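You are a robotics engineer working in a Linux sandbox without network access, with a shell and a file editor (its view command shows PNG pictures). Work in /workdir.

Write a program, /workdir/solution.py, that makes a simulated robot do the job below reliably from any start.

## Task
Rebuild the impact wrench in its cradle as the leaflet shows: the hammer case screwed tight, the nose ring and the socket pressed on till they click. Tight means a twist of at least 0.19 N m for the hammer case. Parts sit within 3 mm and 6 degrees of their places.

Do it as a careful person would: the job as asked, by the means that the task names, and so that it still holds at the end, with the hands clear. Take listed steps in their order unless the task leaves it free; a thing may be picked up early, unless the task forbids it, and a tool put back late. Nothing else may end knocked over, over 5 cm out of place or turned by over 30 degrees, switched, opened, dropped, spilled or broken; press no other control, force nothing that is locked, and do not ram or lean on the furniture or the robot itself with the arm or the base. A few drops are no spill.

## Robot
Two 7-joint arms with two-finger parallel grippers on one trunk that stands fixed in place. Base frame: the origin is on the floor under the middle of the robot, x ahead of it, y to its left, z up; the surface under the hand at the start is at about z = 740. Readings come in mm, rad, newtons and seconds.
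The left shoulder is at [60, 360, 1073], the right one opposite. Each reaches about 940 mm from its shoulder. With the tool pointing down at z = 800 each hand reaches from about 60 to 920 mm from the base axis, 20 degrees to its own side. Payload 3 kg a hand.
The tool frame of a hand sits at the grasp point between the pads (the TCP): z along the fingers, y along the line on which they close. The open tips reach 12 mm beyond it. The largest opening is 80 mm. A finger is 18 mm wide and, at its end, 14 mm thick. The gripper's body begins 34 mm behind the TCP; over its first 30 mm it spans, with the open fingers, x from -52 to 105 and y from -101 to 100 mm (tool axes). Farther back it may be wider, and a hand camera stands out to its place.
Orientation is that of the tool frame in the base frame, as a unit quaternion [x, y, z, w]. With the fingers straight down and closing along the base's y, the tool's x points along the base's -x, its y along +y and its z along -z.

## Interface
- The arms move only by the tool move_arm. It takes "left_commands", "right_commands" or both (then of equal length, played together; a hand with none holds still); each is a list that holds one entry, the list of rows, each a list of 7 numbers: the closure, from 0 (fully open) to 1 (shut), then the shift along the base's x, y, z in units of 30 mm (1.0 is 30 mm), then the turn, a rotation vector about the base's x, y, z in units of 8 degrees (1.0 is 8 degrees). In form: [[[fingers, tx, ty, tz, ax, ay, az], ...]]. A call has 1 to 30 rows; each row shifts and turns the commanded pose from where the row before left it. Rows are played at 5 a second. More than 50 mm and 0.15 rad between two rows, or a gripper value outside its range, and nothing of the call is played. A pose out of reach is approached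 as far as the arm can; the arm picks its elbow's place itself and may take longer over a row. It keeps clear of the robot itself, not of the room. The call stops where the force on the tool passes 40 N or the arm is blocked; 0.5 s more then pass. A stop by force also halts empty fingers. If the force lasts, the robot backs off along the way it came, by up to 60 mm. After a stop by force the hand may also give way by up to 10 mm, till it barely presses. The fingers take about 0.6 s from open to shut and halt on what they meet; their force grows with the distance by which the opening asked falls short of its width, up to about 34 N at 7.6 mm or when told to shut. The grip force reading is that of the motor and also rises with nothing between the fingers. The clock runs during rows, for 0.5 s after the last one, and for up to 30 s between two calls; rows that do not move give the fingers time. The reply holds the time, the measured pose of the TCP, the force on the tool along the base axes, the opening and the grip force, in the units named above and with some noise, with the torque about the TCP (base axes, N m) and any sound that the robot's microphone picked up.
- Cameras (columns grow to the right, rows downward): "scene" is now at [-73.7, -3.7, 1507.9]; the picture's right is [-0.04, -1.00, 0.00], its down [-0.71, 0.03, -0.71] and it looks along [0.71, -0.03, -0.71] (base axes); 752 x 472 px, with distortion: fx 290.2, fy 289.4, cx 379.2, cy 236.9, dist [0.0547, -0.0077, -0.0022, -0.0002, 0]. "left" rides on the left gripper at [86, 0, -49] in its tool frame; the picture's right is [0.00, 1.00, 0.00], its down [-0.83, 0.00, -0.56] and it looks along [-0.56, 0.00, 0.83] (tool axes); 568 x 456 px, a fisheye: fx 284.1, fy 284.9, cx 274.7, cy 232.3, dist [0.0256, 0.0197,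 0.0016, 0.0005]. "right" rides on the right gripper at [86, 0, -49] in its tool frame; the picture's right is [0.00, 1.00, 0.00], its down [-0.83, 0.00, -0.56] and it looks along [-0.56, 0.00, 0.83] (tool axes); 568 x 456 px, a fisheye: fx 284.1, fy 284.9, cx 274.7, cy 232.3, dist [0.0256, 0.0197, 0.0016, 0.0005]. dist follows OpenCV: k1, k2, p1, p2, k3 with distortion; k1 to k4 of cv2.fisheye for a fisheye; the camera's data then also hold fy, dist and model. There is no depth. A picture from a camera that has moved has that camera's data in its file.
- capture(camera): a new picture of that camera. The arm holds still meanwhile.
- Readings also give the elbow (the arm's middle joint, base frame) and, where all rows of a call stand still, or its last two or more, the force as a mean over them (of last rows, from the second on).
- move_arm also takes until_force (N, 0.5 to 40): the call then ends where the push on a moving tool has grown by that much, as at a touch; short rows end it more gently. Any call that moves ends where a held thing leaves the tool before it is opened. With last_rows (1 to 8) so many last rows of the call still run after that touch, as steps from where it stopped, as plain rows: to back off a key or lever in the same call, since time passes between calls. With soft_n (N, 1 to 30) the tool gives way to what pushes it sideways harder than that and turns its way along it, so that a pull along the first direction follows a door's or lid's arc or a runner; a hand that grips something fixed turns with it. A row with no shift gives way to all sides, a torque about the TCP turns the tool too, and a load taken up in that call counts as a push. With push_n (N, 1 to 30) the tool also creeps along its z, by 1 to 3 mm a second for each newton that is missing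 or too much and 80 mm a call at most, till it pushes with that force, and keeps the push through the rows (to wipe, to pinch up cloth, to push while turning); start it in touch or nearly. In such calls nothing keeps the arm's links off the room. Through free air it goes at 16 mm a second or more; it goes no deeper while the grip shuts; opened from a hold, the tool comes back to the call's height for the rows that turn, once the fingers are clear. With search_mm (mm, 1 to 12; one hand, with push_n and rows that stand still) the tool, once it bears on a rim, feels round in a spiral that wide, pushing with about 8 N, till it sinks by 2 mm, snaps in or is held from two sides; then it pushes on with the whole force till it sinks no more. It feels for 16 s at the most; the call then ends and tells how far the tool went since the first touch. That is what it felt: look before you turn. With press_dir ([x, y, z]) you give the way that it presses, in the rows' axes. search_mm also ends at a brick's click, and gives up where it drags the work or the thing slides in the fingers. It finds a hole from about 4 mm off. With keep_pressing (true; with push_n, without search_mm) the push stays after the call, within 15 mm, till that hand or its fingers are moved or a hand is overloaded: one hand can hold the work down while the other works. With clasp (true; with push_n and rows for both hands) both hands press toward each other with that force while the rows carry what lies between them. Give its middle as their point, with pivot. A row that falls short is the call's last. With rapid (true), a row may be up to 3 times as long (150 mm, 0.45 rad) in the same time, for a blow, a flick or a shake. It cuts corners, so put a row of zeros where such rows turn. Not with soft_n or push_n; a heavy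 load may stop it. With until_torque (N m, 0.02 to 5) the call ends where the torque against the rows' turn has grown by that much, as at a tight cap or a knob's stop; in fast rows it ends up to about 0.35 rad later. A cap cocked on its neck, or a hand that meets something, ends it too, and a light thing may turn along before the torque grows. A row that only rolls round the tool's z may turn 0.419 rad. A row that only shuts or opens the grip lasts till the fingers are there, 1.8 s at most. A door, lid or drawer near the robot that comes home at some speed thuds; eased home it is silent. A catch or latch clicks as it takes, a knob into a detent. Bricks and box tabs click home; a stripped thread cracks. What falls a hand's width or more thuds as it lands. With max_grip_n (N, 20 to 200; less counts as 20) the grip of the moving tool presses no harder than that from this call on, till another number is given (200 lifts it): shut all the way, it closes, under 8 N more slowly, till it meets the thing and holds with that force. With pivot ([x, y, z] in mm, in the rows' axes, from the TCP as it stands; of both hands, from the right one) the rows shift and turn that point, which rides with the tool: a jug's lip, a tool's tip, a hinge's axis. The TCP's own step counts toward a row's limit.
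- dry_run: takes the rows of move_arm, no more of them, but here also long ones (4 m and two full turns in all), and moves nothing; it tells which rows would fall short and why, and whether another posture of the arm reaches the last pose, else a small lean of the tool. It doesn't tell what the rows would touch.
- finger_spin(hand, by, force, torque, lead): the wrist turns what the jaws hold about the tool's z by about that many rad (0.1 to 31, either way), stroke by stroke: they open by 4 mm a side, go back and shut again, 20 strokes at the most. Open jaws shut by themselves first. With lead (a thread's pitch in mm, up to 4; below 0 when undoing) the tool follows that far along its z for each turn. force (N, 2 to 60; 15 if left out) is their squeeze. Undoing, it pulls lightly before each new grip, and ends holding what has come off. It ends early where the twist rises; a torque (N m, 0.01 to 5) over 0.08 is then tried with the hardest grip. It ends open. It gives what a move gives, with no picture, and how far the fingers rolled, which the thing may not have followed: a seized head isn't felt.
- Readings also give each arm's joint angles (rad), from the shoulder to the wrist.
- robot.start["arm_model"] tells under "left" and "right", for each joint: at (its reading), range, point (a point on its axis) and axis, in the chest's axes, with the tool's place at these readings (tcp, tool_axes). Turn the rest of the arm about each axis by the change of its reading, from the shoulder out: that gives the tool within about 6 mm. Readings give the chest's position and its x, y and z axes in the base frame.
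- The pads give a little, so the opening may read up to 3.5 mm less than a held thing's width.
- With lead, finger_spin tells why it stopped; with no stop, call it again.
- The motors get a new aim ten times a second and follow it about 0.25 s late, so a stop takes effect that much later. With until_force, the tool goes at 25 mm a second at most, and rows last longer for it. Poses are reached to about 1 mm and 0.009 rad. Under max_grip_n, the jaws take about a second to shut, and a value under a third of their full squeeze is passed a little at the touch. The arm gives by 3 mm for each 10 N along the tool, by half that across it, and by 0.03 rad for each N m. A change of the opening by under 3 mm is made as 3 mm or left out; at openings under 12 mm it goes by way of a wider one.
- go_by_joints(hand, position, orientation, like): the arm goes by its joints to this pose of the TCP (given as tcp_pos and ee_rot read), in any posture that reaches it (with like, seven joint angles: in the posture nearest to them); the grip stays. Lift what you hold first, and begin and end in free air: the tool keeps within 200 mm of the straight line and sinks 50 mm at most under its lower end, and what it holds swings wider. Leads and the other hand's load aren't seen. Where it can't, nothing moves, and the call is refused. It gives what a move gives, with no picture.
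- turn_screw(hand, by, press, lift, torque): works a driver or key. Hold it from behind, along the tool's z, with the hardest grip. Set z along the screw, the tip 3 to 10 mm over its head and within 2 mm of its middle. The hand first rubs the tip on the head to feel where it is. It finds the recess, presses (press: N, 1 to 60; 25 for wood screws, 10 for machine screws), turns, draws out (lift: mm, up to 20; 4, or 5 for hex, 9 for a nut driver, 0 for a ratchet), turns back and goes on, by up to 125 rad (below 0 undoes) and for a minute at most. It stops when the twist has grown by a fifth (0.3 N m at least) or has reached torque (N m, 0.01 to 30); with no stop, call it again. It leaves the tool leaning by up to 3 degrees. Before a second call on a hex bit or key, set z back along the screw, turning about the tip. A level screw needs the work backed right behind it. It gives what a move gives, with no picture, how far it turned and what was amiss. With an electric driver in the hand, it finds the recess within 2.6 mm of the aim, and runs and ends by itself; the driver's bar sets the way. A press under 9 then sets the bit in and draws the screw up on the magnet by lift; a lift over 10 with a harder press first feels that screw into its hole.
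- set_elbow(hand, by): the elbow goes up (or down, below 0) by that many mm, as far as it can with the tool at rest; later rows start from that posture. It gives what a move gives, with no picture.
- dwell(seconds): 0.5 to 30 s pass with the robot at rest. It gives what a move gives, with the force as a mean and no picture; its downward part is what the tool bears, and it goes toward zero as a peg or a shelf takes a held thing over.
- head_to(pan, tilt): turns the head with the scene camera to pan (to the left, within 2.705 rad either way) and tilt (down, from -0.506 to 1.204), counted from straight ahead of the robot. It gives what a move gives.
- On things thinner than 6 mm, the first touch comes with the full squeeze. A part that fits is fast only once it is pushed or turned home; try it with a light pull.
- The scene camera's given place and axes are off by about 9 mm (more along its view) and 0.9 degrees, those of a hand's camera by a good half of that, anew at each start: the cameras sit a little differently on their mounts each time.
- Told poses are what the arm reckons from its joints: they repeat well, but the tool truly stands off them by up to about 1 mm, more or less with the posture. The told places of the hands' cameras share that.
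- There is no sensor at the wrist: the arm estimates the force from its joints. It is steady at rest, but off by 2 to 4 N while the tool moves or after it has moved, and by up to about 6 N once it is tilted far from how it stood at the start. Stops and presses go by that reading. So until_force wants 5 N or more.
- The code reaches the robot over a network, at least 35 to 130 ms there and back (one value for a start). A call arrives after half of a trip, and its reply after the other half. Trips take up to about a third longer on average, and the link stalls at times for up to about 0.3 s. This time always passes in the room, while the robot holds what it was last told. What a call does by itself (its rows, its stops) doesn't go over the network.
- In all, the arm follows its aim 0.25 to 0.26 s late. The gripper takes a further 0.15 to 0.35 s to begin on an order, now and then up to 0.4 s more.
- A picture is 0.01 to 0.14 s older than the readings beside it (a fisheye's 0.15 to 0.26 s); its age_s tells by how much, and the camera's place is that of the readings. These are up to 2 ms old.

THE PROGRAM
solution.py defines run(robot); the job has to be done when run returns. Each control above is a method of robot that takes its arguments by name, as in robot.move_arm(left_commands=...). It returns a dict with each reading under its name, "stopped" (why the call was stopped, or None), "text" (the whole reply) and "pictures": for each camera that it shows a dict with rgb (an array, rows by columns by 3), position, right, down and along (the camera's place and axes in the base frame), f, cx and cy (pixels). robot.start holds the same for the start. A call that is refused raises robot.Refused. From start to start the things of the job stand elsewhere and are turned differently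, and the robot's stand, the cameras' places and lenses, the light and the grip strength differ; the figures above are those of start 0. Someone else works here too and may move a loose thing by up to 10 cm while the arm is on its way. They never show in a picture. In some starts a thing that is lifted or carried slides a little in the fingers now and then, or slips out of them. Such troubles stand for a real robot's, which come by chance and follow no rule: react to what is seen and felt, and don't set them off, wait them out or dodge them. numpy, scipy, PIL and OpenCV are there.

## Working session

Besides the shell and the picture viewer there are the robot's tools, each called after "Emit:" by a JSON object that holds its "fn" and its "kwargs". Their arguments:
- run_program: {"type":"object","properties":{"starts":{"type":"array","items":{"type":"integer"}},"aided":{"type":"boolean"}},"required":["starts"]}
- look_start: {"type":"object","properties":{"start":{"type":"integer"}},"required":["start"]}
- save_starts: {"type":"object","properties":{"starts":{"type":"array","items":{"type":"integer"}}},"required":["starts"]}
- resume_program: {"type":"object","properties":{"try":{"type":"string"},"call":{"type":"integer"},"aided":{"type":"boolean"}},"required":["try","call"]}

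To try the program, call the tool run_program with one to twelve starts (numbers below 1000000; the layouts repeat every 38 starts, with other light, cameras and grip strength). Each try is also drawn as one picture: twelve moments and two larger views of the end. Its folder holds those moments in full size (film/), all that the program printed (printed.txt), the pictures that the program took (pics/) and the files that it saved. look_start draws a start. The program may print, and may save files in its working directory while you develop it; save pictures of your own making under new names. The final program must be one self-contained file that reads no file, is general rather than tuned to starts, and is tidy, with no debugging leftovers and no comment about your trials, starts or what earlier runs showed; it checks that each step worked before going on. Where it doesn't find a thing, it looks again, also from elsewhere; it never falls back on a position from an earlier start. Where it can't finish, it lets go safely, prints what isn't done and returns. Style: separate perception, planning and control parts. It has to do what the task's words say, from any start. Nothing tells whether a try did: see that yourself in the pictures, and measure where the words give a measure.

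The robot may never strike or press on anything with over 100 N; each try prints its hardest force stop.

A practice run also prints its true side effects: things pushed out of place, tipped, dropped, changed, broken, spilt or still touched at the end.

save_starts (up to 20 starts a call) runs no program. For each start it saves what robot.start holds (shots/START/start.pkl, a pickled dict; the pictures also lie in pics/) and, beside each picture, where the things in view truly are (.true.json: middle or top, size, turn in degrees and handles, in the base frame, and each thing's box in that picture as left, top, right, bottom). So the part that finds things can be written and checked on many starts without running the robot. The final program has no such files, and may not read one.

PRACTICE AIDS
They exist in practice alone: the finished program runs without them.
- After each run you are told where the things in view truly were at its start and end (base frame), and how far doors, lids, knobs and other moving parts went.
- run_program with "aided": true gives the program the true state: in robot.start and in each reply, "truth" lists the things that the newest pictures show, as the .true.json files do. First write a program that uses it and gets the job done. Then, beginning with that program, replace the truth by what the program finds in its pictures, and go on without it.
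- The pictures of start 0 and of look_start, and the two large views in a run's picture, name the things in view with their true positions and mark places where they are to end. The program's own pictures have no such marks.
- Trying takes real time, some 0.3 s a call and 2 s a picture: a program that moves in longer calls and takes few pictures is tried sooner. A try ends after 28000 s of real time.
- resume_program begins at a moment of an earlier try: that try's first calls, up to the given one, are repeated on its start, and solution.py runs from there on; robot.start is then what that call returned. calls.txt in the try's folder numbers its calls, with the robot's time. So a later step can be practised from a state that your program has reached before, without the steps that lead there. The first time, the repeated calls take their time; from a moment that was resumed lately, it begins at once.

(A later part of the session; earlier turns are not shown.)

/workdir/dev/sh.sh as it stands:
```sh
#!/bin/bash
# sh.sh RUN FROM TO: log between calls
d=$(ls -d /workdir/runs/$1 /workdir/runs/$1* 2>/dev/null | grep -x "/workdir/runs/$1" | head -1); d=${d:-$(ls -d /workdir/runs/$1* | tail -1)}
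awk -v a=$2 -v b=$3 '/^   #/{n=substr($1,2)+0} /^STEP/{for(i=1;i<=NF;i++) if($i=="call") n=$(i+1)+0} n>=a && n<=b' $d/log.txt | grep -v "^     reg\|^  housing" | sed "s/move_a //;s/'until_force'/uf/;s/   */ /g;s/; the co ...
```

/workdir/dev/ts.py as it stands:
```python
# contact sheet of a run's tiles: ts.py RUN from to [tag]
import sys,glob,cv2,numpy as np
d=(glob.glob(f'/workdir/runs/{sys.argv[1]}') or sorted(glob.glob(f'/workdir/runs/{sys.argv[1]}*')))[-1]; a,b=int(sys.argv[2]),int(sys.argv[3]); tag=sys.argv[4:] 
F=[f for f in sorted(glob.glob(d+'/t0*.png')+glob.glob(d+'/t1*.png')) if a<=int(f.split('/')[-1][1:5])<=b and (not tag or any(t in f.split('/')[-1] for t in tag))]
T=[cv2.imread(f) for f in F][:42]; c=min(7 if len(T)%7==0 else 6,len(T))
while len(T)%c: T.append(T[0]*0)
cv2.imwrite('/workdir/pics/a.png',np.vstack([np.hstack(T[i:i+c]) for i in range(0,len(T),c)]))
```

```bash
cd /workdir; dev/sh.sh 042_start63 640 752 200 | grep -v "reg \[" | head -130
```

```text
 #640 r4 [665. -48.4 884.9] F[1.8 1.2 0.1] w68.5 E-284,1280 q-0.2,0.9 
 #641 r10 [664.6 -47.9 934.6] F[2.2 2.1 -2.2] w68.5 E-289,1298 q-0.2,0.9 
 seated hammer [664.98 -49.66 805.92] t0.2@17 y-0.1 s0.52
 off [0.32 0.08 -0.17]
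STEP 15 nose ring call 643 t=2030s cpu=436
 #644 r20 [775.8 -359. 831.9] F[1.2 1.2 -0.6] w80.0 E-358,1232 q0.0,0.8 
 #646 r22 [776. -359.3 832.5] F[0.2 2.4 0.5] w80.0 E-414,1224 q-0.4,0.9 
 rec nose ri [774.69 -359.67 749.41] t0.0@-137 y-0.0 s0.60
 plan cost 1.5 grasp [774.69 -359.67 762.18] lean 0 yaw 43 home [665.29 -49.56 890.09] t0.0@0 y14.9 fall 0.0
 #648 r17 [775.7 -359.5 812. ] F[0.7 4.1 -0.1] w62.1 E-378,1220 q-0.1,0.8 
 reach_f nose ri [775.02 -359.8 749.41] t0.0@20 y-0.0 s0.56
 #650 r15 {uf: 8} [775.3 -359.1 762. ] F[0.9 2.7 0.3] w62.1 E-378,1191 q-0.1,0.8 
 #651 r4 [775.3 -359.1 762.3] F[0.5 2.5 0. ] w46.2 E-378,1191 q-0.1,0.8 
 #652 r21 [666. -48.6 928.5] F[1.2 3.1 -1.3] w46.2 E-280,1296 q-0.2,0.9 
 held nose ri [665.89 -49.36 914.16] t1.5@-128 y14.7 s0.35
 slid [0.05 -0.08 1.43] [-0.02 -1.62 -0.02]
 #655 r5 [666.7 -47.6 917.9] F[0.6 2.7 1.4] w49.0 E-277,1289 q-0.2,1.0 
 #656 r4 [665.7 -48.7 917.7] F[1.3 2.1 0.9] w49.1 E-277,1290 q-0.2,1.0 
 #657 r14 {uf: 6} [665.7 -48.4 903.4] F[1.5 3.6 0.3] w49.1 E-276,1284 q-0.2,0.9 
 #658 r4 [665.7 -48.4 903.4] F[1.7 3.6 0.2] w55.0 E-276,1284 q-0.2,0.9 
 #659 r9 [666.8 -46.3 953.4] F[2.2 2.9 -1.1] w55.0 E-279,1299 q-0.2,1.0 
 #660 r9 [665.6 -49.4 927.8] F[1. 1.9 1.3] w37.1 E-286,1295 q-0.2,0.9 
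 #661 r24 {uf: 33} [665.7 -49. 911.6] F[-6.4 -2.5 24.5] w37.1 E-284,1289 q-0.2,0.9 {'heard': 'snap'}
 , tilt: [-0.012, 0.77] | heard: snap
 #662 r10 [665.4 -49.3 950.4] F[1. 0.5 -1.5] w37.1 E-288,1302 q-0.2,1.0 
 seated nose ri [664.67 -50.54 889.44] t0.1@-146 y14.9 s0.64
 off [-0.62 -0.98 -0.65]
STEP 16 socket call 664 t=2077s cpu=440
 #665 r9 [665.2 -50.3 981.8] F[0.8 2. -0.6] w80.0 E-286,1312 q-0.2,1.0 
 #667 r22 [664.7 -49.9 981.3] F[2. 3.2 -0.6] w80.0 E-320,1303 q-0.4,1.1 
 fit_squ anvil [666.26 -49.48 871.13] t0.3@124 y41.2 s0.34
 fit_squ anvil [666.32 -49.21 871.13] t0.3@131 y58.8 s0.36
 fit_squ anvil [665.88 -49.23 871.24] t0.3@144 y81.9 s0.45
 fit_squ anvil [665.81 -49.5 871.41] t0.3@137 y85.0 s0.47
 fit_squ anvil [665.89 -49.53 871.44] t0.3@129 y86.9 s0.48
 fit_squ anvil [665.81 -49.89 871.44] t0.3@126 y93.8 s0.45
 fit_squ anvil [665.89 -49.74 871.29] t0.3@119 y97.4 s0.44
 fit_squ anvil [665.69 -48.96 871.18] t0.3@124 y111.7 s0.42
 fit_squ anvil [666.36 -49.42 871.14] t0.3@130 y127.8 s0.35
 drive anvil [665.89 -49.53 871.44] t0.3@129 y86.9 s0.48
 #669 r24 [733.3 -462.6 828.6] F[1. 2.5 0.3] w80.0 E-429,1255 q-0.2,0.8 
 #671 r23 [733.5 -462.5 828.9] F[1.6 3.4 0.6] w80.0 E-370,1255 q0.2,0.8 
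 rec socket [747.9 -475.59 753.14] t86.8@139 y139.0 s0.65
 groove 0.045
 groove 0.119
 plan None
 plan cost 16.9 grasp [735.08 -464.47 757.65] lean 30 yaw 139 home [698.65 -235.74 748.78] t0.0@-71 y-48.9 fall 0.0
 plan cost 1.0 grasp [698.65 -235.74 774.78] lean 0 yaw 27 home [665.74 -49.33 902.09] t0.0@0 y-3.1 fall 0.0
 #673 r29 [753.9 -480.1 801.3] F[1.2 1.7 1. ] w37.4 E-450,1070 q-0.1,1.7 
 reach_f socket [718.34 -450.4 755.24] t93.2@-41 y-40.8 s0.42
 #675 r15 {uf: 8} [735.1 -463.8 758. ] F[2.4 2.1 0.6] w37.4 E-466,1102 q-0.1,1.5 
 #676 r4 [733.8 -463.6 757.9] F[0.8 2.1 1.9] w27.5 E-467,1104 q-0.1,1.5 
 #677 r24 [696.3 -232. 789.9] F[1.6 3.3 -1.3] w27.5 E-199,1234 q-1.4,0.8 
 #678 r17 {uf: 5} [696. -232.2 769.7] F[1. 3.8 0.6] w27.5 E-194,1219 q-1.4,0.8 
 #679 r4 [696. -232.2 769.7] F[0.9 3.8 1.6] w32.5 E-194,1219 q-1.4,0.8 
 #680 r10 [670.5 -215. 788.3] F[13.2 -16.2 -8. ] w32.5 E-189,1237 q-1.3,0.9 
STEP 16 socket call 680 t=2121s cpu=447
 #681 r28 [662. -33.4 985. ] F[2.3 1. 0. ] w79.5 E-258,1317 q-0.1,1.0 
 MISHAP the right hand did not get to where it was sent
PRINT Trying again: the right hand did not get to where it was sent.
STEP 16 socket call 681 t=2129s cpu=448 DOUBT
 #682 r11 [665.5 -48.7 1007. ] F[0.4 2.5 0.7] w79.5 E-259,1319 q0.0,1.1 
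 #684 r22 [665.7 -49.2 1007.2] F[2.3 3.9 -0.7] w79.5 E-284,1318 q-0.1,1.1 
STEP 16 socket call 685 t=2137s cpu=449
 #686 r14 [665.3 -50. 983. ] F[1.2 2.4 1. ] w79.5 E-270,1315 q-0.1,1.0 
 #688 r22 [664.9 -50. 983.4] F[0.6 2.4 -0.9] w79.5 E-299,1311 q-0.2,1.1 
 fit_squ anvil [666.43 -49.58 871.45] t0.3@126 y44.2 s0.25
 fit_squ anvil [666.12 -49.56 871.42] t0.3@132 y59.7 s0.23
 fit_squ anvil [666.28 -49.38 871.49] t0.3@131 y69.3 s0.27
 fit_squ anvil [666.59 -49.21 871.44] t0.3@127 y75.8 s0.24
 fit_squ anvil [666.43 -49.22 871.44] t0.3@127 y85.4 s0.25
 fit_squ anvil [665.46 -49.12 871.42] t0.3@127 y94.9 s0.23
 fit_squ anvil [665.52 -49.25 871.42] t0.3@129 y107.3 s0.22
 fit_squ anvil [666.09 -49.13 871.42] t0.3@135 y123.8 s0.26
 fit_squ anvil [666.11 -49.37 871.41] t0.3@130 y128.3 s0.26
 drive anvil [666.28 -49.38 871.49] t0.3@131 y69.3 s0.27
 #690 r30 [698.3 -235.3 842.6] F[2.1 2.9 0.2] w79.5 E-276,1282 q0.2,0.7 
 #691 r4 [698.3 -235.3 843.1] F[2. 3.7 0.2] w79.5 E-276,1282 q0.2,0.7 
 #693 r22 [698.7 -235.5 843.5] F[1.4 2.5 -0.6] w79.5 E-333,1285 q-0.1,0.7 
 rec socket [689.42 -236.26 749.18] t0.0@150 y-0.0 s0.59
 groove 0.066
 groove 0.026
 plan cost 1.0 grasp [689.42 -236.26 775.18] lean 0 yaw 60 home [666.11 -49.19 902.09] t0.0@0 y-20.7 fall 0.0
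 #695 r15 [689.7 -236. 824.8] F[1.6 3. 2. ] w39.5 E-305,1282 q0.0,0.7 
 reach_f socket [689.48 -236.72 749.18] t0.0@-117 y-0.0 s0.59
 #697 r15 {uf: 8} [689.5 -236.7 774.6] F[1.9 2.2 0.4] w39.5 E-297,1255 q0.1,0.6 
 #698 r4 [689.5 -236.7 774.7] F[2.5 2.6 1. ] w27.4 E-297,1255 q0.1,0.6 
 #699 r15 [605.1 -61.7 1023.1] F[1.2 1.9 -0.6] w27.4 E-316,1367 q0.5,0.8 
 #700 l10 [605.2 10.6 1011.6] F[-2.7 1.5 -3.3] w80.0 E427,1312 q0.6,0.5 
 #704 l2 [605.2 70.3 1012.3] F[0.1 2.2 -0.8] w80.0 E454,1322 q0.7,0.6 
 #705 l10 [655.4 116. 890.2] F[0.8 0.3 -2. ] w80.0 E408,1289 q0.3,0.5 
 held socket [605.25 -50. 1000.09] t23.9@-89 y15.1 s0.51
 slid [-0.56 -0.11 0.15] [-0.14 0.79 0.05]
 square socket [605.25 -50. 1000.09] t23.9@-89 y15.1 s0.51
 square [-30.92 0.69]
 #706 r19 [666. -48.5 955.4] F[1.4 1.6 -0.8] w27.4 E-249,1307 q0.0,1.0 
 held socket [666.59 -49.16 929.87] t1.0@-20 y-110.8 s0.56
 slid [-0.27 -0.04 0.22] [0.01 0.61 -0.02]
 #709 r5 [665.9 -47.9 943.3] F[2.1 2. -1.7] w27.4 E-247,1305 q0.0,0.9 
 #710 r16 {uf: 6} [666.1 -47.8 941.1] F[2.1 3.3 0.2] w27.4 E-246,1304 q0.0,0.9 stopped in row 6 (right hand): touch 
 #711 r26 {'push_n': 8, 'press_dir': [-0.0, -0.0, -1.0]} [666.1 -47.9 940.8] F[1.7 2.2 8.2] w27.4 E-247,1305 q0.0,0.9 
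 #712 r6 [664.3 -48.5 941.4] F[2.2 3.7 0.1] w27.4 E-247,1306 q0.0,0.9 
 held socket [665.68 -49.17 915.77] t0.1@78 y-110.7 s0.45
 slid [0.03 -0.01 0.01] [-0.04 0.09 0.03]
 #715 r4 [664.1 -48.4 943. ] F[2.2 2.5 -1.3] w27.4 E-248,1306 q0.0,0.9 
 #716 r4 [665.3 -48.5 943.6] F[2. 2.3 -2.1] w27.4 E-247,1306 q0.0,0.9 
 #717 r16 {uf: 6} [665.2 -48.3 941.2] F[2.5 2.7 0.7] w27.4 E-247,1305 q0.0,0.9 stopped in row 5 (right hand): touch 
 #718 r26 {'push_n': 8, 'press_dir': [-0.0, -0.0, -1.0]} [666. -48.1 941.2] F[1.7 2.2 5.9] w27.4 E-247,1305 q0.0,0.9 
 #719 r6 [664.5 -48.9 941.6] F[0.8 3.8 0.8] w27.4 E-248,1306 q0.0,0.9 
 held socket [665.71 -49.63 915.77] t0.4@150 y-110.7 s0.54
 slid [0.02 -0.01 0.01] [0.01 -0.08 -0. ]
 #722 r4 [666.1 -48.6 943.3] F[0.6 2.5 -1.4] w27.4 E-248,1306 q0.0,0.9 
 #723 r16 {uf: 6} [666.2 -48.5 941.1] F[0.8 3.3 0.7] w27.4 E-247,1305 q0.0,0.9 stopped in row 6 (right hand): touch 
 #724 r26 {'push_n': 8, 'press_dir': [-0.0, -0.0, -1.0]} [666.4 -48.9 940.8] F[1.9 2.6 6.8] w27.4 E-248,1305 q0.0,0.9 
 #725 r6 [665.3 -48.2 941.8] F[0.7 2. -1.3] w27.4 E-247,1304 q0.0,0.9 
 held socket [666.9 -49.35 915.85] t0.5@41 y-110.8 s0.51
 slid [-0.82 -0.13 0.31] [0.11 0.06 -0.09]
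 #728 r4 [663.7 -48.1 943.8] F[2.9 4.4 -0.5] w27.4 E-248,1307 q-0.0,0.9 
 #729 r16 {uf: 6} [663.5 -48.1 941.4] F[0.3 3.4 1.5] w27.4 E-248,1306 q-0.0,0.9 stopped in row 6 (right hand): touch 
 #730 r26 {'push_n': 8, 'press_dir': [-0.0, -0.0, -1.0]} [663.8 -47.2 941. ] F[3.2 4.7 6.5] w27.4 E-248,1306 q0.0,0.9 
 #731 r6 [663.6 -47.5 941.8] F[1.7 2.5 -1.2] w27.4 E-248,1306 q-0.0,0.9 
 held socket [665.04 -48.83 915.72] t0.6@118 y-110.6 s0.51
 slid [0.05 -0.07 -0.03] [0.15 -0.24 -0.1 ]
 #734 r4 [664.6 -46.3 943.9] F[1.4 1.4 -2.1] w27.4 E-248,1305 q0.0,0.9 
 #735 r4 [664.5 -47.3 944.8] F[2.6 1.9 -1. ] w27.4 E-249,1306 q0.0,0.9 
 #736 r16 {uf: 6} [664.5 -47.6 941.3] F[1.7 3.1 0.8] w27.4 E-248,1305 q0.0,0.9 stopped in row 7 (right hand): touch 
 #737 r26 {'push_n': 8, 'press_dir': [-0.0, -0.0, -1.0]} [665.4 -47. 940.9] F[2.4 2.5 5.6] w27.4 E-249,1305 q0.0,0.9 
 #738 r6 [664.8 -46.8 942.2] F[1.1 2.8 -1.5] w27.4 E-248,1305 q0.0,0.9 
 held socket [665.66 -48.34 915.86] t0.6@55 y-110.4 s0.52
 slid [0.06 -0. -0.01] [0.08 0.09 -0.06]
```

```bash
cd /workdir; dev/sh.sh 042_start63 664 716 200 | grep  "reg \[\|#6[6-9]\|#70"; grep -n "def register" -A32 src/48_close.py; python3 dev/ts.py 042_start63 686 690
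```

```text
 #665 r9 [665.2 -50.3 981.8] F[0.8 2. -0.6] w80.0 E-286,1312 q-0.2,1.0 
 #667 r22 [664.7 -49.9 981.3] F[2. 3.2 -0.6] w80.0 E-320,1303 q-0.4,1.1 
 #669 r24 [733.3 -462.6 828.6] F[1. 2.5 0.3] w80.0 E-429,1255 q-0.2,0.8 
 #671 r23 [733.5 -462.5 828.9] F[1.6 3.4 0.6] w80.0 E-370,1255 q0.2,0.8 
 #673 r29 [753.9 -480.1 801.3] F[1.2 1.7 1. ] w37.4 E-450,1070 q-0.1,1.7 
 #675 r15 {uf: 8} [735.1 -463.8 758. ] F[2.4 2.1 0.6] w37.4 E-466,1102 q-0.1,1.5 
 #676 r4 [733.8 -463.6 757.9] F[0.8 2.1 1.9] w27.5 E-467,1104 q-0.1,1.5 
 #677 r24 [696.3 -232. 789.9] F[1.6 3.3 -1.3] w27.5 E-199,1234 q-1.4,0.8 
 #678 r17 {uf: 5} [696. -232.2 769.7] F[1. 3.8 0.6] w27.5 E-194,1219 q-1.4,0.8 
 #679 r4 [696. -232.2 769.7] F[0.9 3.8 1.6] w32.5 E-194,1219 q-1.4,0.8 
 #680 r10 [670.5 -215. 788.3] F[13.2 -16.2 -8. ] w32.5 E-189,1237 q-1.3,0.9 
 #681 r28 [662. -33.4 985. ] F[2.3 1. 0. ] w79.5 E-258,1317 q-0.1,1.0 
 #682 r11 [665.5 -48.7 1007. ] F[0.4 2.5 0.7] w79.5 E-259,1319 q0.0,1.1 
 #684 r22 [665.7 -49.2 1007.2] F[2.3 3.9 -0.7] w79.5 E-284,1318 q-0.1,1.1 
 #686 r14 [665.3 -50. 983. ] F[1.2 2.4 1. ] w79.5 E-270,1315 q-0.1,1.0 
 #688 r22 [664.9 -50. 983.4] F[0.6 2.4 -0.9] w79.5 E-299,1311 q-0.2,1.1 
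 #690 r30 [698.3 -235.3 842.6] F[2.1 2.9 0.2] w79.5 E-276,1282 q0.2,0.7 
 #691 r4 [698.3 -235.3 843.1] F[2. 3.7 0.2] w79.5 E-276,1282 q0.2,0.7 
 #693 r22 [698.7 -235.5 843.5] F[1.4 2.5 -0.6] w79.5 E-333,1285 q-0.1,0.7 
 #695 r15 [689.7 -236. 824.8] F[1.6 3. 2. ] w39.5 E-305,1282 q0.0,0.7 
 #697 r15 {uf: 8} [689.5 -236.7 774.6] F[1.9 2.2 0.4] w39.5 E-297,1255 q0.1,0.6 
 #698 r4 [689.5 -236.7 774.7] F[2.5 2.6 1. ] w27.4 E-297,1255 q0.1,0.6 
 #699 r15 [605.1 -61.7 1023.1] F[1.2 1.9 -0.6] w27.4 E-316,1367 q0.5,0.8 
 #700 l10 [605.2 10.6 1011.6] F[-2.7 1.5 -3.3] w80.0 E427,1312 q0.6,0.5 
 #704 l2 [605.2 70.3 1012.3] F[0.1 2.2 -0.8] w80.0 E454,1322 q0.7,0.6 
 #705 l10 [655.4 116. 890.2] F[0.8 0.3 -2. ] w80.0 E408,1289 q0.3,0.5 
 #706 r19 [666. -48.5 955.4] F[1.4 1.6 -0.8] w27.4 E-249,1307 q0.0,1.0 
 #709 r5 [665.9 -47.9 943.3] F[2.1 2. -1.7] w27.4 E-247,1305 q0.0,0.9 
23:def register(view, solids, screens):
24-    """Shifts a view so that it shows the solids where they are known to be."""
25-    group = Group(solids, view.eye, 1.5)
26-    fit = fit_pose([view], group, Pose(), (2, 2, 0.15), (0.001,) * 3, swing(UP, group.middle - view.eye), screens,
27-                   reaches=(4, 3, 2, 1.5))
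28-    view.shift(-fit.pose.p)
29-    return fit.score
30-
31-
32-def refit(views, thing, screens, shift=(3, 3, 3), twist=(8, 8, 8)):
33-    """The thing as new views show it near where it was."""
34-    fit = fit_pose(views, thing.part.shape, thing.pose, shift, twist, screens=screens)
35-    return Thing(thing.part, fit.pose, fit.score)
36-
37-
38-def outline_score(views, thing, screens):
39-    """The share of a thing's edges that the views show, where edges that fall together count once."""
40-    shape, seen, total = thing.part.shape, 0.0, 1e-6
41-    for view in views:
42-        points, pixels, normals = visible_edges(view, shape, thing.pose, 1.0, screens)
43-        if len(points):
44-            gaps, clear = view.edge_offsets(pixels, normals, 1.5)
45-            weights = 1 / np.exp(-cdist(pixels, pixels, "sqeuclidean") / 4).sum(1)
46-            seen, total = seen + weights @ (clear * np.exp(-(gaps / 0.9) ** 2)), total + weights.sum()
47-    return seen / total / shape.clarity
48-
49-
50-def support(thing, solids):
51-    """How believable (0 to 1) a pose is by the gap between the thing and what it could rest on."""
52-    points = thing.pose(thing.part.shape.skin)
53-    gap = min([points[:, 2].min() - TABLE] + [shape.distance(pose.local(points)).min() for shape, pose in solids])
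54-    return float(np.clip(1.1 - gap / 15, 0.8, 1))
55-
```

```bash
cd /workdir; awk '/#661 /,/#716 /' runs/042_start63/log.txt | grep "reg \[\|STEP\|#6[6-9][0-9] move" | cut -c1-110; cat dev/sh.sh; sed -n 1,22p src/48_close.py; sed -n 56,200p src/48_close.py
```

```text
   #661 move_a r24 {'until_force': 33} [665.7 -49.  911.6] F[-6.4 -2.5 24.5] w37.1 E-284,1289 q-0.2,0.9  {'hea
   #662 move_a r10  [665.4 -49.3 950.4] F[ 1.   0.5 -1.5] w37.1 E-288,1302 q-0.2,1.0  
     reg [-0.17 -0.51 -0.31] s0.47
     reg [ 0.03  0.06 -0.23] s0.54
STEP 16 socket call 664 t=2077s cpu=440
   #665 move_a r9  [665.2 -50.3 981.8] F[ 0.8  2.  -0.6] w80.0 E-286,1312 q-0.2,1.0  
   #667 move_a r22  [664.7 -49.9 981.3] F[ 2.   3.2 -0.6] w80.0 E-320,1303 q-0.4,1.1  
     reg [-0.29 -0.54 -0.29] s0.51
     reg [-0.05 -0.52  0.07] s0.39
   #669 move_a r24  [ 733.3 -462.6  828.6] F[1.  2.5 0.3] w80.0 E-429,1255 q-0.2,0.8  
   #671 move_a r23  [ 733.5 -462.5  828.9] F[1.6 3.4 0.6] w80.0 E-370,1255 q0.2,0.8  
   #673 move_a r29  [ 753.9 -480.1  801.3] F[1.2 1.7 1. ] w37.4 E-450,1070 q-0.1,1.7  
   #675 move_a r15 {'until_force': 8} [ 735.1 -463.8  758. ] F[2.4 2.1 0.6] w37.4 E-466,1102 q-0.1,1.5  
   #676 move_a r4  [ 733.8 -463.6  757.9] F[0.8 2.1 1.9] w27.5 E-467,1104 q-0.1,1.5  
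   #677 move_a r24  [ 696.3 -232.   789.9] F[ 1.6  3.3 -1.3] w27.5 E-199,1234 q-1.4,0.8  
   #678 move_a r17 {'until_force': 5} [ 696.  -232.2  769.7] F[1.  3.8 0.6] w27.5 E-194,1219 q-1.4,0.8  
   #679 move_a r4  [ 696.  -232.2  769.7] F[0.9 3.8 1.6] w32.5 E-194,1219 q-1.4,0.8  
   #680 move_a r10  [ 670.5 -215.   788.3] F[ 13.2 -16.2  -8. ] w32.5 E-189,1237 q-1.3,0.9  
STEP 16 socket call 680 t=2121s cpu=447
   #681 move_a r28  [662.  -33.4 985. ] F[2.3 1.  0. ] w79.5 E-258,1317 q-0.1,1.0  
STEP 16 socket call 681 t=2129s cpu=448 DOUBT
   #682 move_a r11  [ 665.5  -48.7 1007. ] F[0.4 2.5 0.7] w79.5 E-259,1319 q0.0,1.1  
   #684 move_a r22  [ 665.7  -49.2 1007.2] F[ 2.3  3.9 -0.7] w79.5 E-284,1318 q-0.1,1.1  
     reg [ 0.12 -0.14  0.01] s0.16
     reg [-0.8  -0.65  0.14] s0.11
STEP 16 socket call 685 t=2137s cpu=449
   #686 move_a r14  [665.3 -50.  983. ] F[1.2 2.4 1. ] w79.5 E-270,1315 q-0.1,1.0  
   #688 move_a r22  [664.9 -50.  983.4] F[ 0.6  2.4 -0.9] w79.5 E-299,1311 q-0.2,1.1  
     reg [ 0.66 -0.01 -0.01] s0.21
     reg [-0.01 -0.4   0.08] s0.17
   #690 move_a r30  [ 698.3 -235.3  842.6] F[2.1 2.9 0.2] w79.5 E-276,1282 q0.2,0.7  
   #691 move_a r4  [ 698.3 -235.3  843.1] F[2.  3.7 0.2] w79.5 E-276,1282 q0.2,0.7  
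   #693 move_a r22  [ 698.7 -235.5  843.5] F[ 1.4  2.5 -0.6] w79.5 E-333,1285 q-0.1,0.7  
   #695 move_a r15  [ 689.7 -236.   824.8] F[1.6 3.  2. ] w39.5 E-305,1282 q0.0,0.7  
   #697 move_a r15 {'until_force': 8} [ 689.5 -236.7  774.6] F[1.9 2.2 0.4] w39.5 E-297,1255 q0.1,0.6  
   #698 move_a r4  [ 689.5 -236.7  774.7] F[2.5 2.6 1. ] w27.4 E-297,1255 q0.1,0.6  
   #699 move_a r15  [ 605.1  -61.7 1023.1] F[ 1.2  1.9 -0.6] w27.4 E-316,1367 q0.5,0.8  
     reg [-0.03 -0.03 -0.  ] s0.14
     reg [0.19 0.01 0.02] s0.19
     reg [0.4  0.09 0.19] s0.15
     reg [-1.05 -0.1   0.18] s0.22
#!/bin/bash
# sh.sh RUN FROM TO: log between calls
d=$(ls -d /workdir/runs/$1 /workdir/runs/$1* 2>/dev/null | grep -x "/workdir/runs/$1" | head -1); d=${d:-$(ls -d /workdir/runs/$1* | tail -1)}
awk -v a=$2 -v b=$3 '/^   #/{n=substr($1,2)+0} /^STEP/{for(i=1;i<=NF;i++) if($i=="call") n=$(i+1)+0} n>=a && n<=b' $d/log.txt | grep -v "^     reg\|^  housing" | sed "s/move_a //;s/'until_force'/uf/;s/   */ /g;s/; the commanded pose is now the measured one//;s/\[ /[/g" | cut -c1-${4:-150}
# ======================================================================
# Perception: close looks
# ======================================================================

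class Group:
    """The edges of several solids that are seen from one place, as one shape."""

    def __init__(self, solids, eye, step):
        self.middle, self.clarity, rows = solids[0][1].p, 1.0, []
        for shape, pose in solids:
            points, tangents = shape.outline(pose.local(eye), step)
            points, seen = pose(points), np.ones(len(points), bool)
            for other, place in solids:
                if place is not pose:
                    seen &= ~other.hides(place.local(points), place.local(eye), 0.3)
            rows.append(np.c_[points, tangents @ pose.R.T][seen])
        self.rows = np.vstack(rows)

    def outline(self, eye, step):
        return self.rows[:, :3], self.rows[:, 3:]



def recognise(views, thing, least_rise, most_rise, screens):
    """The thing as close views show it, however it is turned; what stands nearly upright stands flat."""
    if not views:
        return Thing(thing.part, thing.pose, 0.0)
    part = thing.part
    lows = thing.pose(part.shape.skin)[:, 2].min() + np.arange(least_rise, most_rise, 1.5)
    fits = sorted(match_part(views, part, thing.middle, lows, True, screens, 20), key=lambda fit: -fit.score)
    guesses = [refit(views, Thing(part, start.pose), screens) for start in [thing] + fits[:5]]
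    guesses += [refit(views, guess.upturned, screens) for guess in guesses if guess.pose.tilt > 130]
    for guess in guesses:
        guess.score = min(guess.score, outline_score(views, guess, screens) + 0.05)
        guess.score *= credit(views, part, guess.pose) * support(guess, screens) * apart(part, guess.pose, screens)
    best = max(guesses, key=lambda guess: guess.score)
    vertical = UP * np.sign(best.pose.axis[2])
    if angle_between(best.pose.axis, vertical) < 1.5 + 30 / part.shape.radius:
        flat = Thing(part, best.pose.turned(swing(best.pose.axis, vertical), best.middle))
        return Thing(part, refit(views, flat, screens, twist=(0.01, 0.01, 8)).pose, best.score)
    return best


def fit_seated(views, part, home, screens):
    """A part as the views show it at its home, where shade may change its colour."""
    seen = refit(views, Thing(part, home), screens, (part.play, part.play, 0.5), (0.5, 0.5, 3))
    return Thing(part, seen.pose, seen.score * tone_match(views, part, seen.pose, screens) ** 0.4)


def find_on_work(views, part, home, screens):
    """A part as close views show it at its home or askew above it."""
    seated, askew = fit_seated(views, part, home, screens), recognise(views, Thing(part, home), 0, 30, screens)
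    return askew if askew.score > seated.score + 0.08 else seated


def is_home(thing, home):
    """Whether a thing sits well within what is asked."""
    part, off = thing.part, thing.middle - home(thing.part.shape.middle)
    tilt = min(thing.pose.tilt, 180 - thing.pose.tilt) if part.two_way else thing.pose.tilt
    turned = part.yaw is not None and abs(wrap(thing.pose.yaw - home.yaw, part.shape.period)) > 5
    return bool(np.linalg.norm(off[:2]) < 1.9 + part.play and abs(off[2]) < 2.5 and tilt < 4.5 and not turned)


def fit_held(views, part, held, screens):
    """A part in the first view's fingers, which centre it between them but may let it slide and swing."""
    def attempt(start, give):
        shift, twist = give * np.array([0.2, 0.08, 0.15]), (0.3, 0.5 * give, 1.5)
        fit = fit_pose(views, part.shape, start, shift, twist, tool.R, screens)
        gripped = pad_contact(part, fit.pose.inv() @ tool, 11) > 0
        return Thing(part, fit.pose, fit.score * gripped * tone_match(views, part, fit.pose, screens))

    def way(thing):
        return np.linalg.norm(thing.pose(part.shape.coarse_skin) - firm.pose(part.shape.coarse_skin), axis=1).max()

    def close_score(thing):
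        fixed = (0.1, 0.1, 0.1)
        return fit_pose(views[:1], part.shape, thing.pose, fixed, fixed, screens=screens, reaches=(1.5,)).score

    def merit(thing):
        return thing.score - min(0.02 * way(thing), 0.08) - 0.04 * max(thing.middle[2] - firm.middle[2], 0)

    tool = views[0].tool
    firm = attempt(tool @ held, 1)
    swung = [tool @ held.turned(turn((0, 1, 0), angle), np.zeros(3)).shifted((0, 0, 8)) for angle in range(-48, 49, 6)]
    slides = np.array([(x, 0, z) for x, z in product(np.arange(-12, 12.1, 1.5), repeat=2)]) @ tool.R.T
    rough = rough_poses(views, part.shape, np.array([pose.R for pose in swung]),
                        np.array([pose(part.shape.middle) for pose in swung]), slides)
    near = [firm.pose.shifted(tool.R @ (x, 0, z)) for x, z in ((0, 0), (2, 0), (-2, 0), (0, 2), (0, -2))]
    guesses = [firm] + [attempt(start, 4) for start in near + [fit.pose for fit in rough]]
    to_beat = max(close_score(guess) for guess in guesses if way(guess) < 2.5) + 0.04
    return max((guess for guess in guesses if way(guess) < 2.5 or close_score(guess) > to_beat), key=merit)


def fit_square(views, anvil, screens):
    """The anvil, turned and shifted as its square drive shows."""
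    starts = [Thing(ANVIL, anvil.pose @ Pose(turn(UP, yaw))) for yaw in range(-40, 41, 10)]
    guesses = [refit(views, start, screens, (0.7, 0.7, 0.3), (0.1, 0.1, 6)) for start in starts]
    return max(guesses, key=lambda guess: guess.score)


def brightness(view, points):
    """The brightness, on a log scale, at a 2-D array of points."""
    return tones(sample(view.smooth, view.project(points), cv2.INTER_CUBIC))[..., 0]


def groove_strength(views, pose):
    """How strongly the socket's side is ringed where the groove near its drive end would be."""
    outward = np.array([level(angle) for angle in range(0, 360, 3)])
    points, ridges = pose(13.4 * outward[:, None] + np.arange(4.5, 15.6, 0.5)[:, None] * UP), [0.0]
    for view in views:
        shade = cv2.blur(brightness(view, points), (1, 5))
        ridge = (shade - cv2.blur(shade, (9, 1)))[:, 7:-7]
        facing = np.sum(outward @ pose.R.T * unit(view.eye - points[:, 11]), 1) > 0.35
        ridges += list(np.minimum(ridge.std(1), 0.15)[facing & view.shows(points[:, 11])])
    return np.mean(ridges)


def drive_end_first(views, socket):
    """The socket with its axis starting from the drive end."""
    return max(socket, socket.upturned, key=lambda way: groove_strength(views, way.pose))


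def square_turn(views, socket):
    """The turn (degrees) of the dark square hole in the socket's underside, and how clear it is (0 to 1)."""
    pose, angles = refit(views, socket, (), (1, 1, 1), (0.1, 0.1, 0.1)).pose, np.radians(np.arange(0, 360, 3))
    circle = np.c_[np.cos(angles), np.sin(angles), 0 * angles]
    points = pose(np.arange(6.5, 8.6, 0.25)[:, None, None] * circle)
    shade = np.mean([sample(view.smooth, view.project(points)).mean((0, 2)) for view in views], 0)
    wave = np.mean(shade * np.exp(4j * angles))
    return np.degrees(np.angle(wave)) / 4, 2 * abs(wave) ** 2 / (shade.var() + 1e-6)
```

View /workdir/runs/042_start63/film.png

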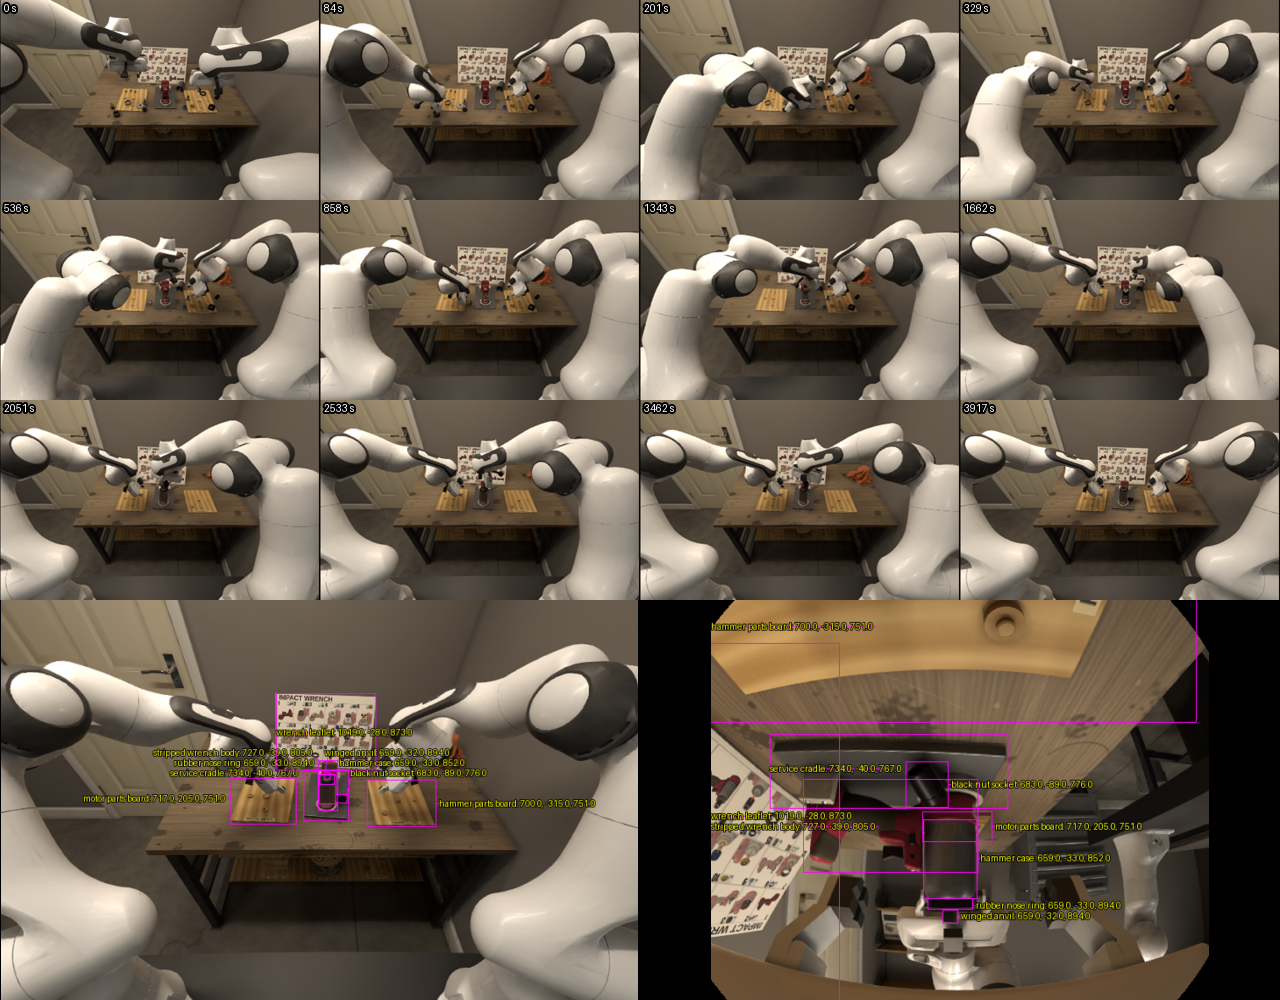

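```bash
cd /workdir; dev/sh.sh 042_start63 176 300 170 | grep -v "^ #" | head -70; python3 dev/ts.py 042_start63 277 290; cat src/70_survey.py
```

```text
 reach_f cam sha [666.51 106.15 749.85] t0.0@6 y12.7 s0.51
 MISHAP the fingers do not hold the cam shaft
PRINT Trying again: the fingers do not hold the cam shaft.
STEP 8 cam shaft call 181 t=549s cpu=75 DOUBT
 seated cam sha [665.23 -49.57 830.89] t0.2@22 y-120.9 s0.23
 off [-0.43 -0.63 -0.41]
 rec cam sha [655.73 -58.54 850.92] t110.6@43 y102.1 s0.34
 verify_ planet [665.69 -48.9 817.08] t0.3@127 y-120.7 s0.48
STEP 8 cam shaft call 185 t=562s cpu=78
 SEARCH left ['cam shaft']
 board [716.64 204.92 739.79] t0.0@22 y-2.9 s0.69
 found cam shaft [663. 78. 751.] t110 s0.43
STEP 8 cam shaft call 209 t=659s cpu=107
 rec cam sha [662.56 43.34 773.6 ] t124.9@90 y-169.0 s0.41
 plan None
 plan None
 plan None
 plan None
 plan None
 plan None
 plan None
 plan cost 7.1 grasp [662.76 63.85 759.3 ] lean 15 yaw -90 home [674.93 383.32 759.89] t110.0@134 y-125.0 fall 1.3
 plan None
 plan cost 7.3 grasp [662.76 63.85 759.3 ] lean 15 yaw -90 home [574.23 55.09 759.89] t110.0@125 y-133.5 fall 1.3
 plan None
 plan cost 7.4 grasp [662.76 63.85 759.3 ] lean 15 yaw -90 home [559.92 -20.35 759.89] t110.0@119 y-140.2 fall 1.3
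 plan None
 plan cost 6.6 grasp [662.74 63.85 759.3 ] lean 5 yaw -90 home [670.08 383.23 770.45] t124.9@124 y-135.0 fall 0.0
 plan None
 plan cost 6.6 grasp [662.74 63.85 759.3 ] lean 5 yaw -90 home [573.92 58.62 770.45] t124.9@130 y-128.5 fall 0.0
 plan None
 plan cost 6.7 grasp [662.74 63.85 759.3 ] lean 5 yaw -90 home [560.02 -16.81 770.45] t124.9@124 y-135.2 fall 0.0
 plan None
 reach_f cam sha [662.86 43.21 773.6 ] t124.9@90 y-169.0 s0.18
 MISHAP the cam shaft has moved
PRINT Trying again: the cam shaft has moved.
STEP 8 cam shaft call 215 t=691s cpu=114
 rec cam sha [663.58 45.37 772.64] t129.7@90 y108.1 s0.33
STEP 8 cam shaft call 219 t=702s cpu=116
 seated cam sha [664.91 -49.53 830.82] t0.3@23 y-122.4 s0.24
 off [-0.74 -0.59 -0.48]
 rec cam sha [664.32 -49.55 835.09] t18.4@-159 y-117.4 s0.32
 verify_ planet [665.66 -49.1 816.9 ] t0.3@130 y-120.5 s0.48
 SEARCH right ['cam shaft']
 board [699.71 -314.77 739.81] t0.0@9 y0.1 s0.71
 found cam shaft [551. -313. 756.] t112 s0.38
STEP 8 cam shaft call 248 t=827s cpu=160
 rec cam sha [578.96 -304.43 760.71] t99.1@180 y-76.6 s0.30
STEP 8 cam shaft call 252 t=843s cpu=162
 SEARCH left ['cam shaft']
 board [716.4 204.85 739.81] t0.0@124 y-2.9 s0.70
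 found cam shaft [664. 78. 750.] t110 s0.41
STEP 8 cam shaft call 277 t=931s cpu=199
 rec cam sha [668.87 55.74 764.66] t115.4@94 y119.4 s0.41
 plan None
 plan None
 plan None
 plan None
 plan cost 10.9 grasp [666.96 83.92 759.59] lean 45 yaw 94 home [651.69 410.64 749.22] t30.0@-56 y-30.8 fall 1.3
 plan cost 1.1 grasp [650.31 412.69 771. ] lean 0 yaw -86 home [665.65 -48.94 831.29] t0.0@0 y-0.3 fall 0.0
 reach_f cam sha [668.27 56.07 764.66] t115.4@94 y119.4 s0.14
 MISHAP the cam shaft has moved
PRINT Trying again: the cam shaft has moved.
STEP 8 cam shaft call 283 t=955s cpu=204
 rec cam sha [668.47 55.22 763.91] t115.6@94 y118.4 s0.42
 plan None
 plan None
 plan None
 plan None
 plan cost 15.4 grasp [666.87 79.07 756.85] lean 20 yaw -86 home [651.69 410.64 749.23] t30.0@-56 y-31.9 fall 0.0
# ======================================================================
# The first look round
# ======================================================================

# Camera places for the survey of the left half: yaw, lean, x and y from the bore, and the opening.
SURVEY = [(0, 0, -175, 135, 10), (0, 0, -175, 400, 80), (-90, 0, -105, 500, 45), (-90, 0, -25, 330, 80),
          (-90, 0, 95, 480, 10), (-70, 10, 125, 300, 45), (0, 15, 35, 400, 80), (0, 20, 75, 135, 80),
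          (50, 0, 25, 150, 45), (70, 0, -115, 150, 80)]
CLOSE_SURVEY = [(0, 0, -150, 60, 80), (-60, 0, -20, 170, 80)]
ASIDES = [(0, 0, 0), (-30, 25, 0), (20, -20, -15)]


def survey_pose(side, bore, stop):
    yaw, lean, x, y, _ = stop
    return camera_at((bore[0] + x, bore[1] + y * SIDES[side], TABLE + 230), yaw * SIDES[side], lean)


def find_wrench(arms, pictures):
    """Roughly the middle of the red wrench, from the first pictures or else from other places."""
    red = red_middle([View(pictures[arm.side], 80, NOMINAL_MOUNT) for arm in arms])
    for x, y in ((480, 170), (640, 200), (480, 380)):
        if red is None:
            move_together(arms, [camera_at((x, y * SIDES[arm.side], TABLE + 330)) for arm in arms], still=5)
            red = red_middle([arm.look() for arm in arms])
    if red is None:
        raise GiveUp("the wrench is not to be found")
    return red


def take_survey(arms, bore):
    """For each side, the pictures from the survey's places."""
    views = {arm.side: [] for arm in arms}
    for stop in SURVEY:
        for arm in arms:
            arm.set_opening(stop[-1])
        move_together(arms, [survey_pose(arm.side, bore, stop) for arm in arms], still=5)
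        for arm in arms:
            views[arm.side].append(arm.look())
    return views


def adjust_arm(arm, views, red):
    """Learns the arm's camera and the table from its views. Returns the housing as this arm sees it."""
    x, y = int(red[0]), sorted(int(red[1]) + SIDES[arm.side] * dy for dy in (-50, 550))
    arm.align_readings(views)
    found = calibrate(views, (x - 250, x + 230, *y), TABLE)
    if found is None:
        raise Mishap(f"the {arm.side} camera could not be calibrated")
    arm.mount, table = found
    arm.shift_frame((TABLE - table) * UP, views)
    arm.table_tone = Chart(views, (x - 240, x + 160, *y), TABLE).table_tone()
    for view in views:
        view.table_tone = arm.table_tone
    housing = find_housing(views, red)
    if housing.score < 0.25:
        raise Mishap(f"the {arm.side} camera does not show the housing")
    return housing.pose


def map_bench(arms, views, red):
    """Finds the housing, the boards, the leaflet and the parts, in one frame for both arms."""
    seen = [adjust_arm(arm, views[arm.side], red) for arm in arms]
    housing = Pose(turn(UP, np.mean([pose.yaw for pose in seen])), np.mean([pose.p for pose in seen], 0))
    if np.linalg.norm(seen[0].p - seen[1].p) > 6:
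        raise Mishap("the two hands see the housing in different places")
    for arm, pose in zip(arms, seen):
        arm.shift_frame((housing.p - pose.p) * (1, 1, 0), views[arm.side])
    charts = {side: half_chart(views[side], housing, side) for side in SIDES}
    boards = {side: find_board(views[side], charts[side], BOARDS[side]).pose for side in SIDES}
    bench = Bench(housing, boards, find_leaflet(list(charts.values()), housing))
    first_hammer_part = STEPS.index(SEAT)
    bench.explore("left", views["left"], STEPS[:first_hammer_part], False)
    bench.explore("right", views["right"], STEPS[first_hammer_part:], False)
    return bench


def survey(arms, pictures):
    """The bench, looked over again from a little aside if the pictures do not tell enough."""
    red = find_wrench(arms, pictures)
    for aside in ASIDES:
        try:
            return map_bench(arms, take_survey(arms, red - RED_FROM_BORE * level(0) + aside), red)
        except (Mishap, ValueError) as mishap:
            print(f"Looking again: {mishap}.")
    raise GiveUp("the bench could not be made out")
```

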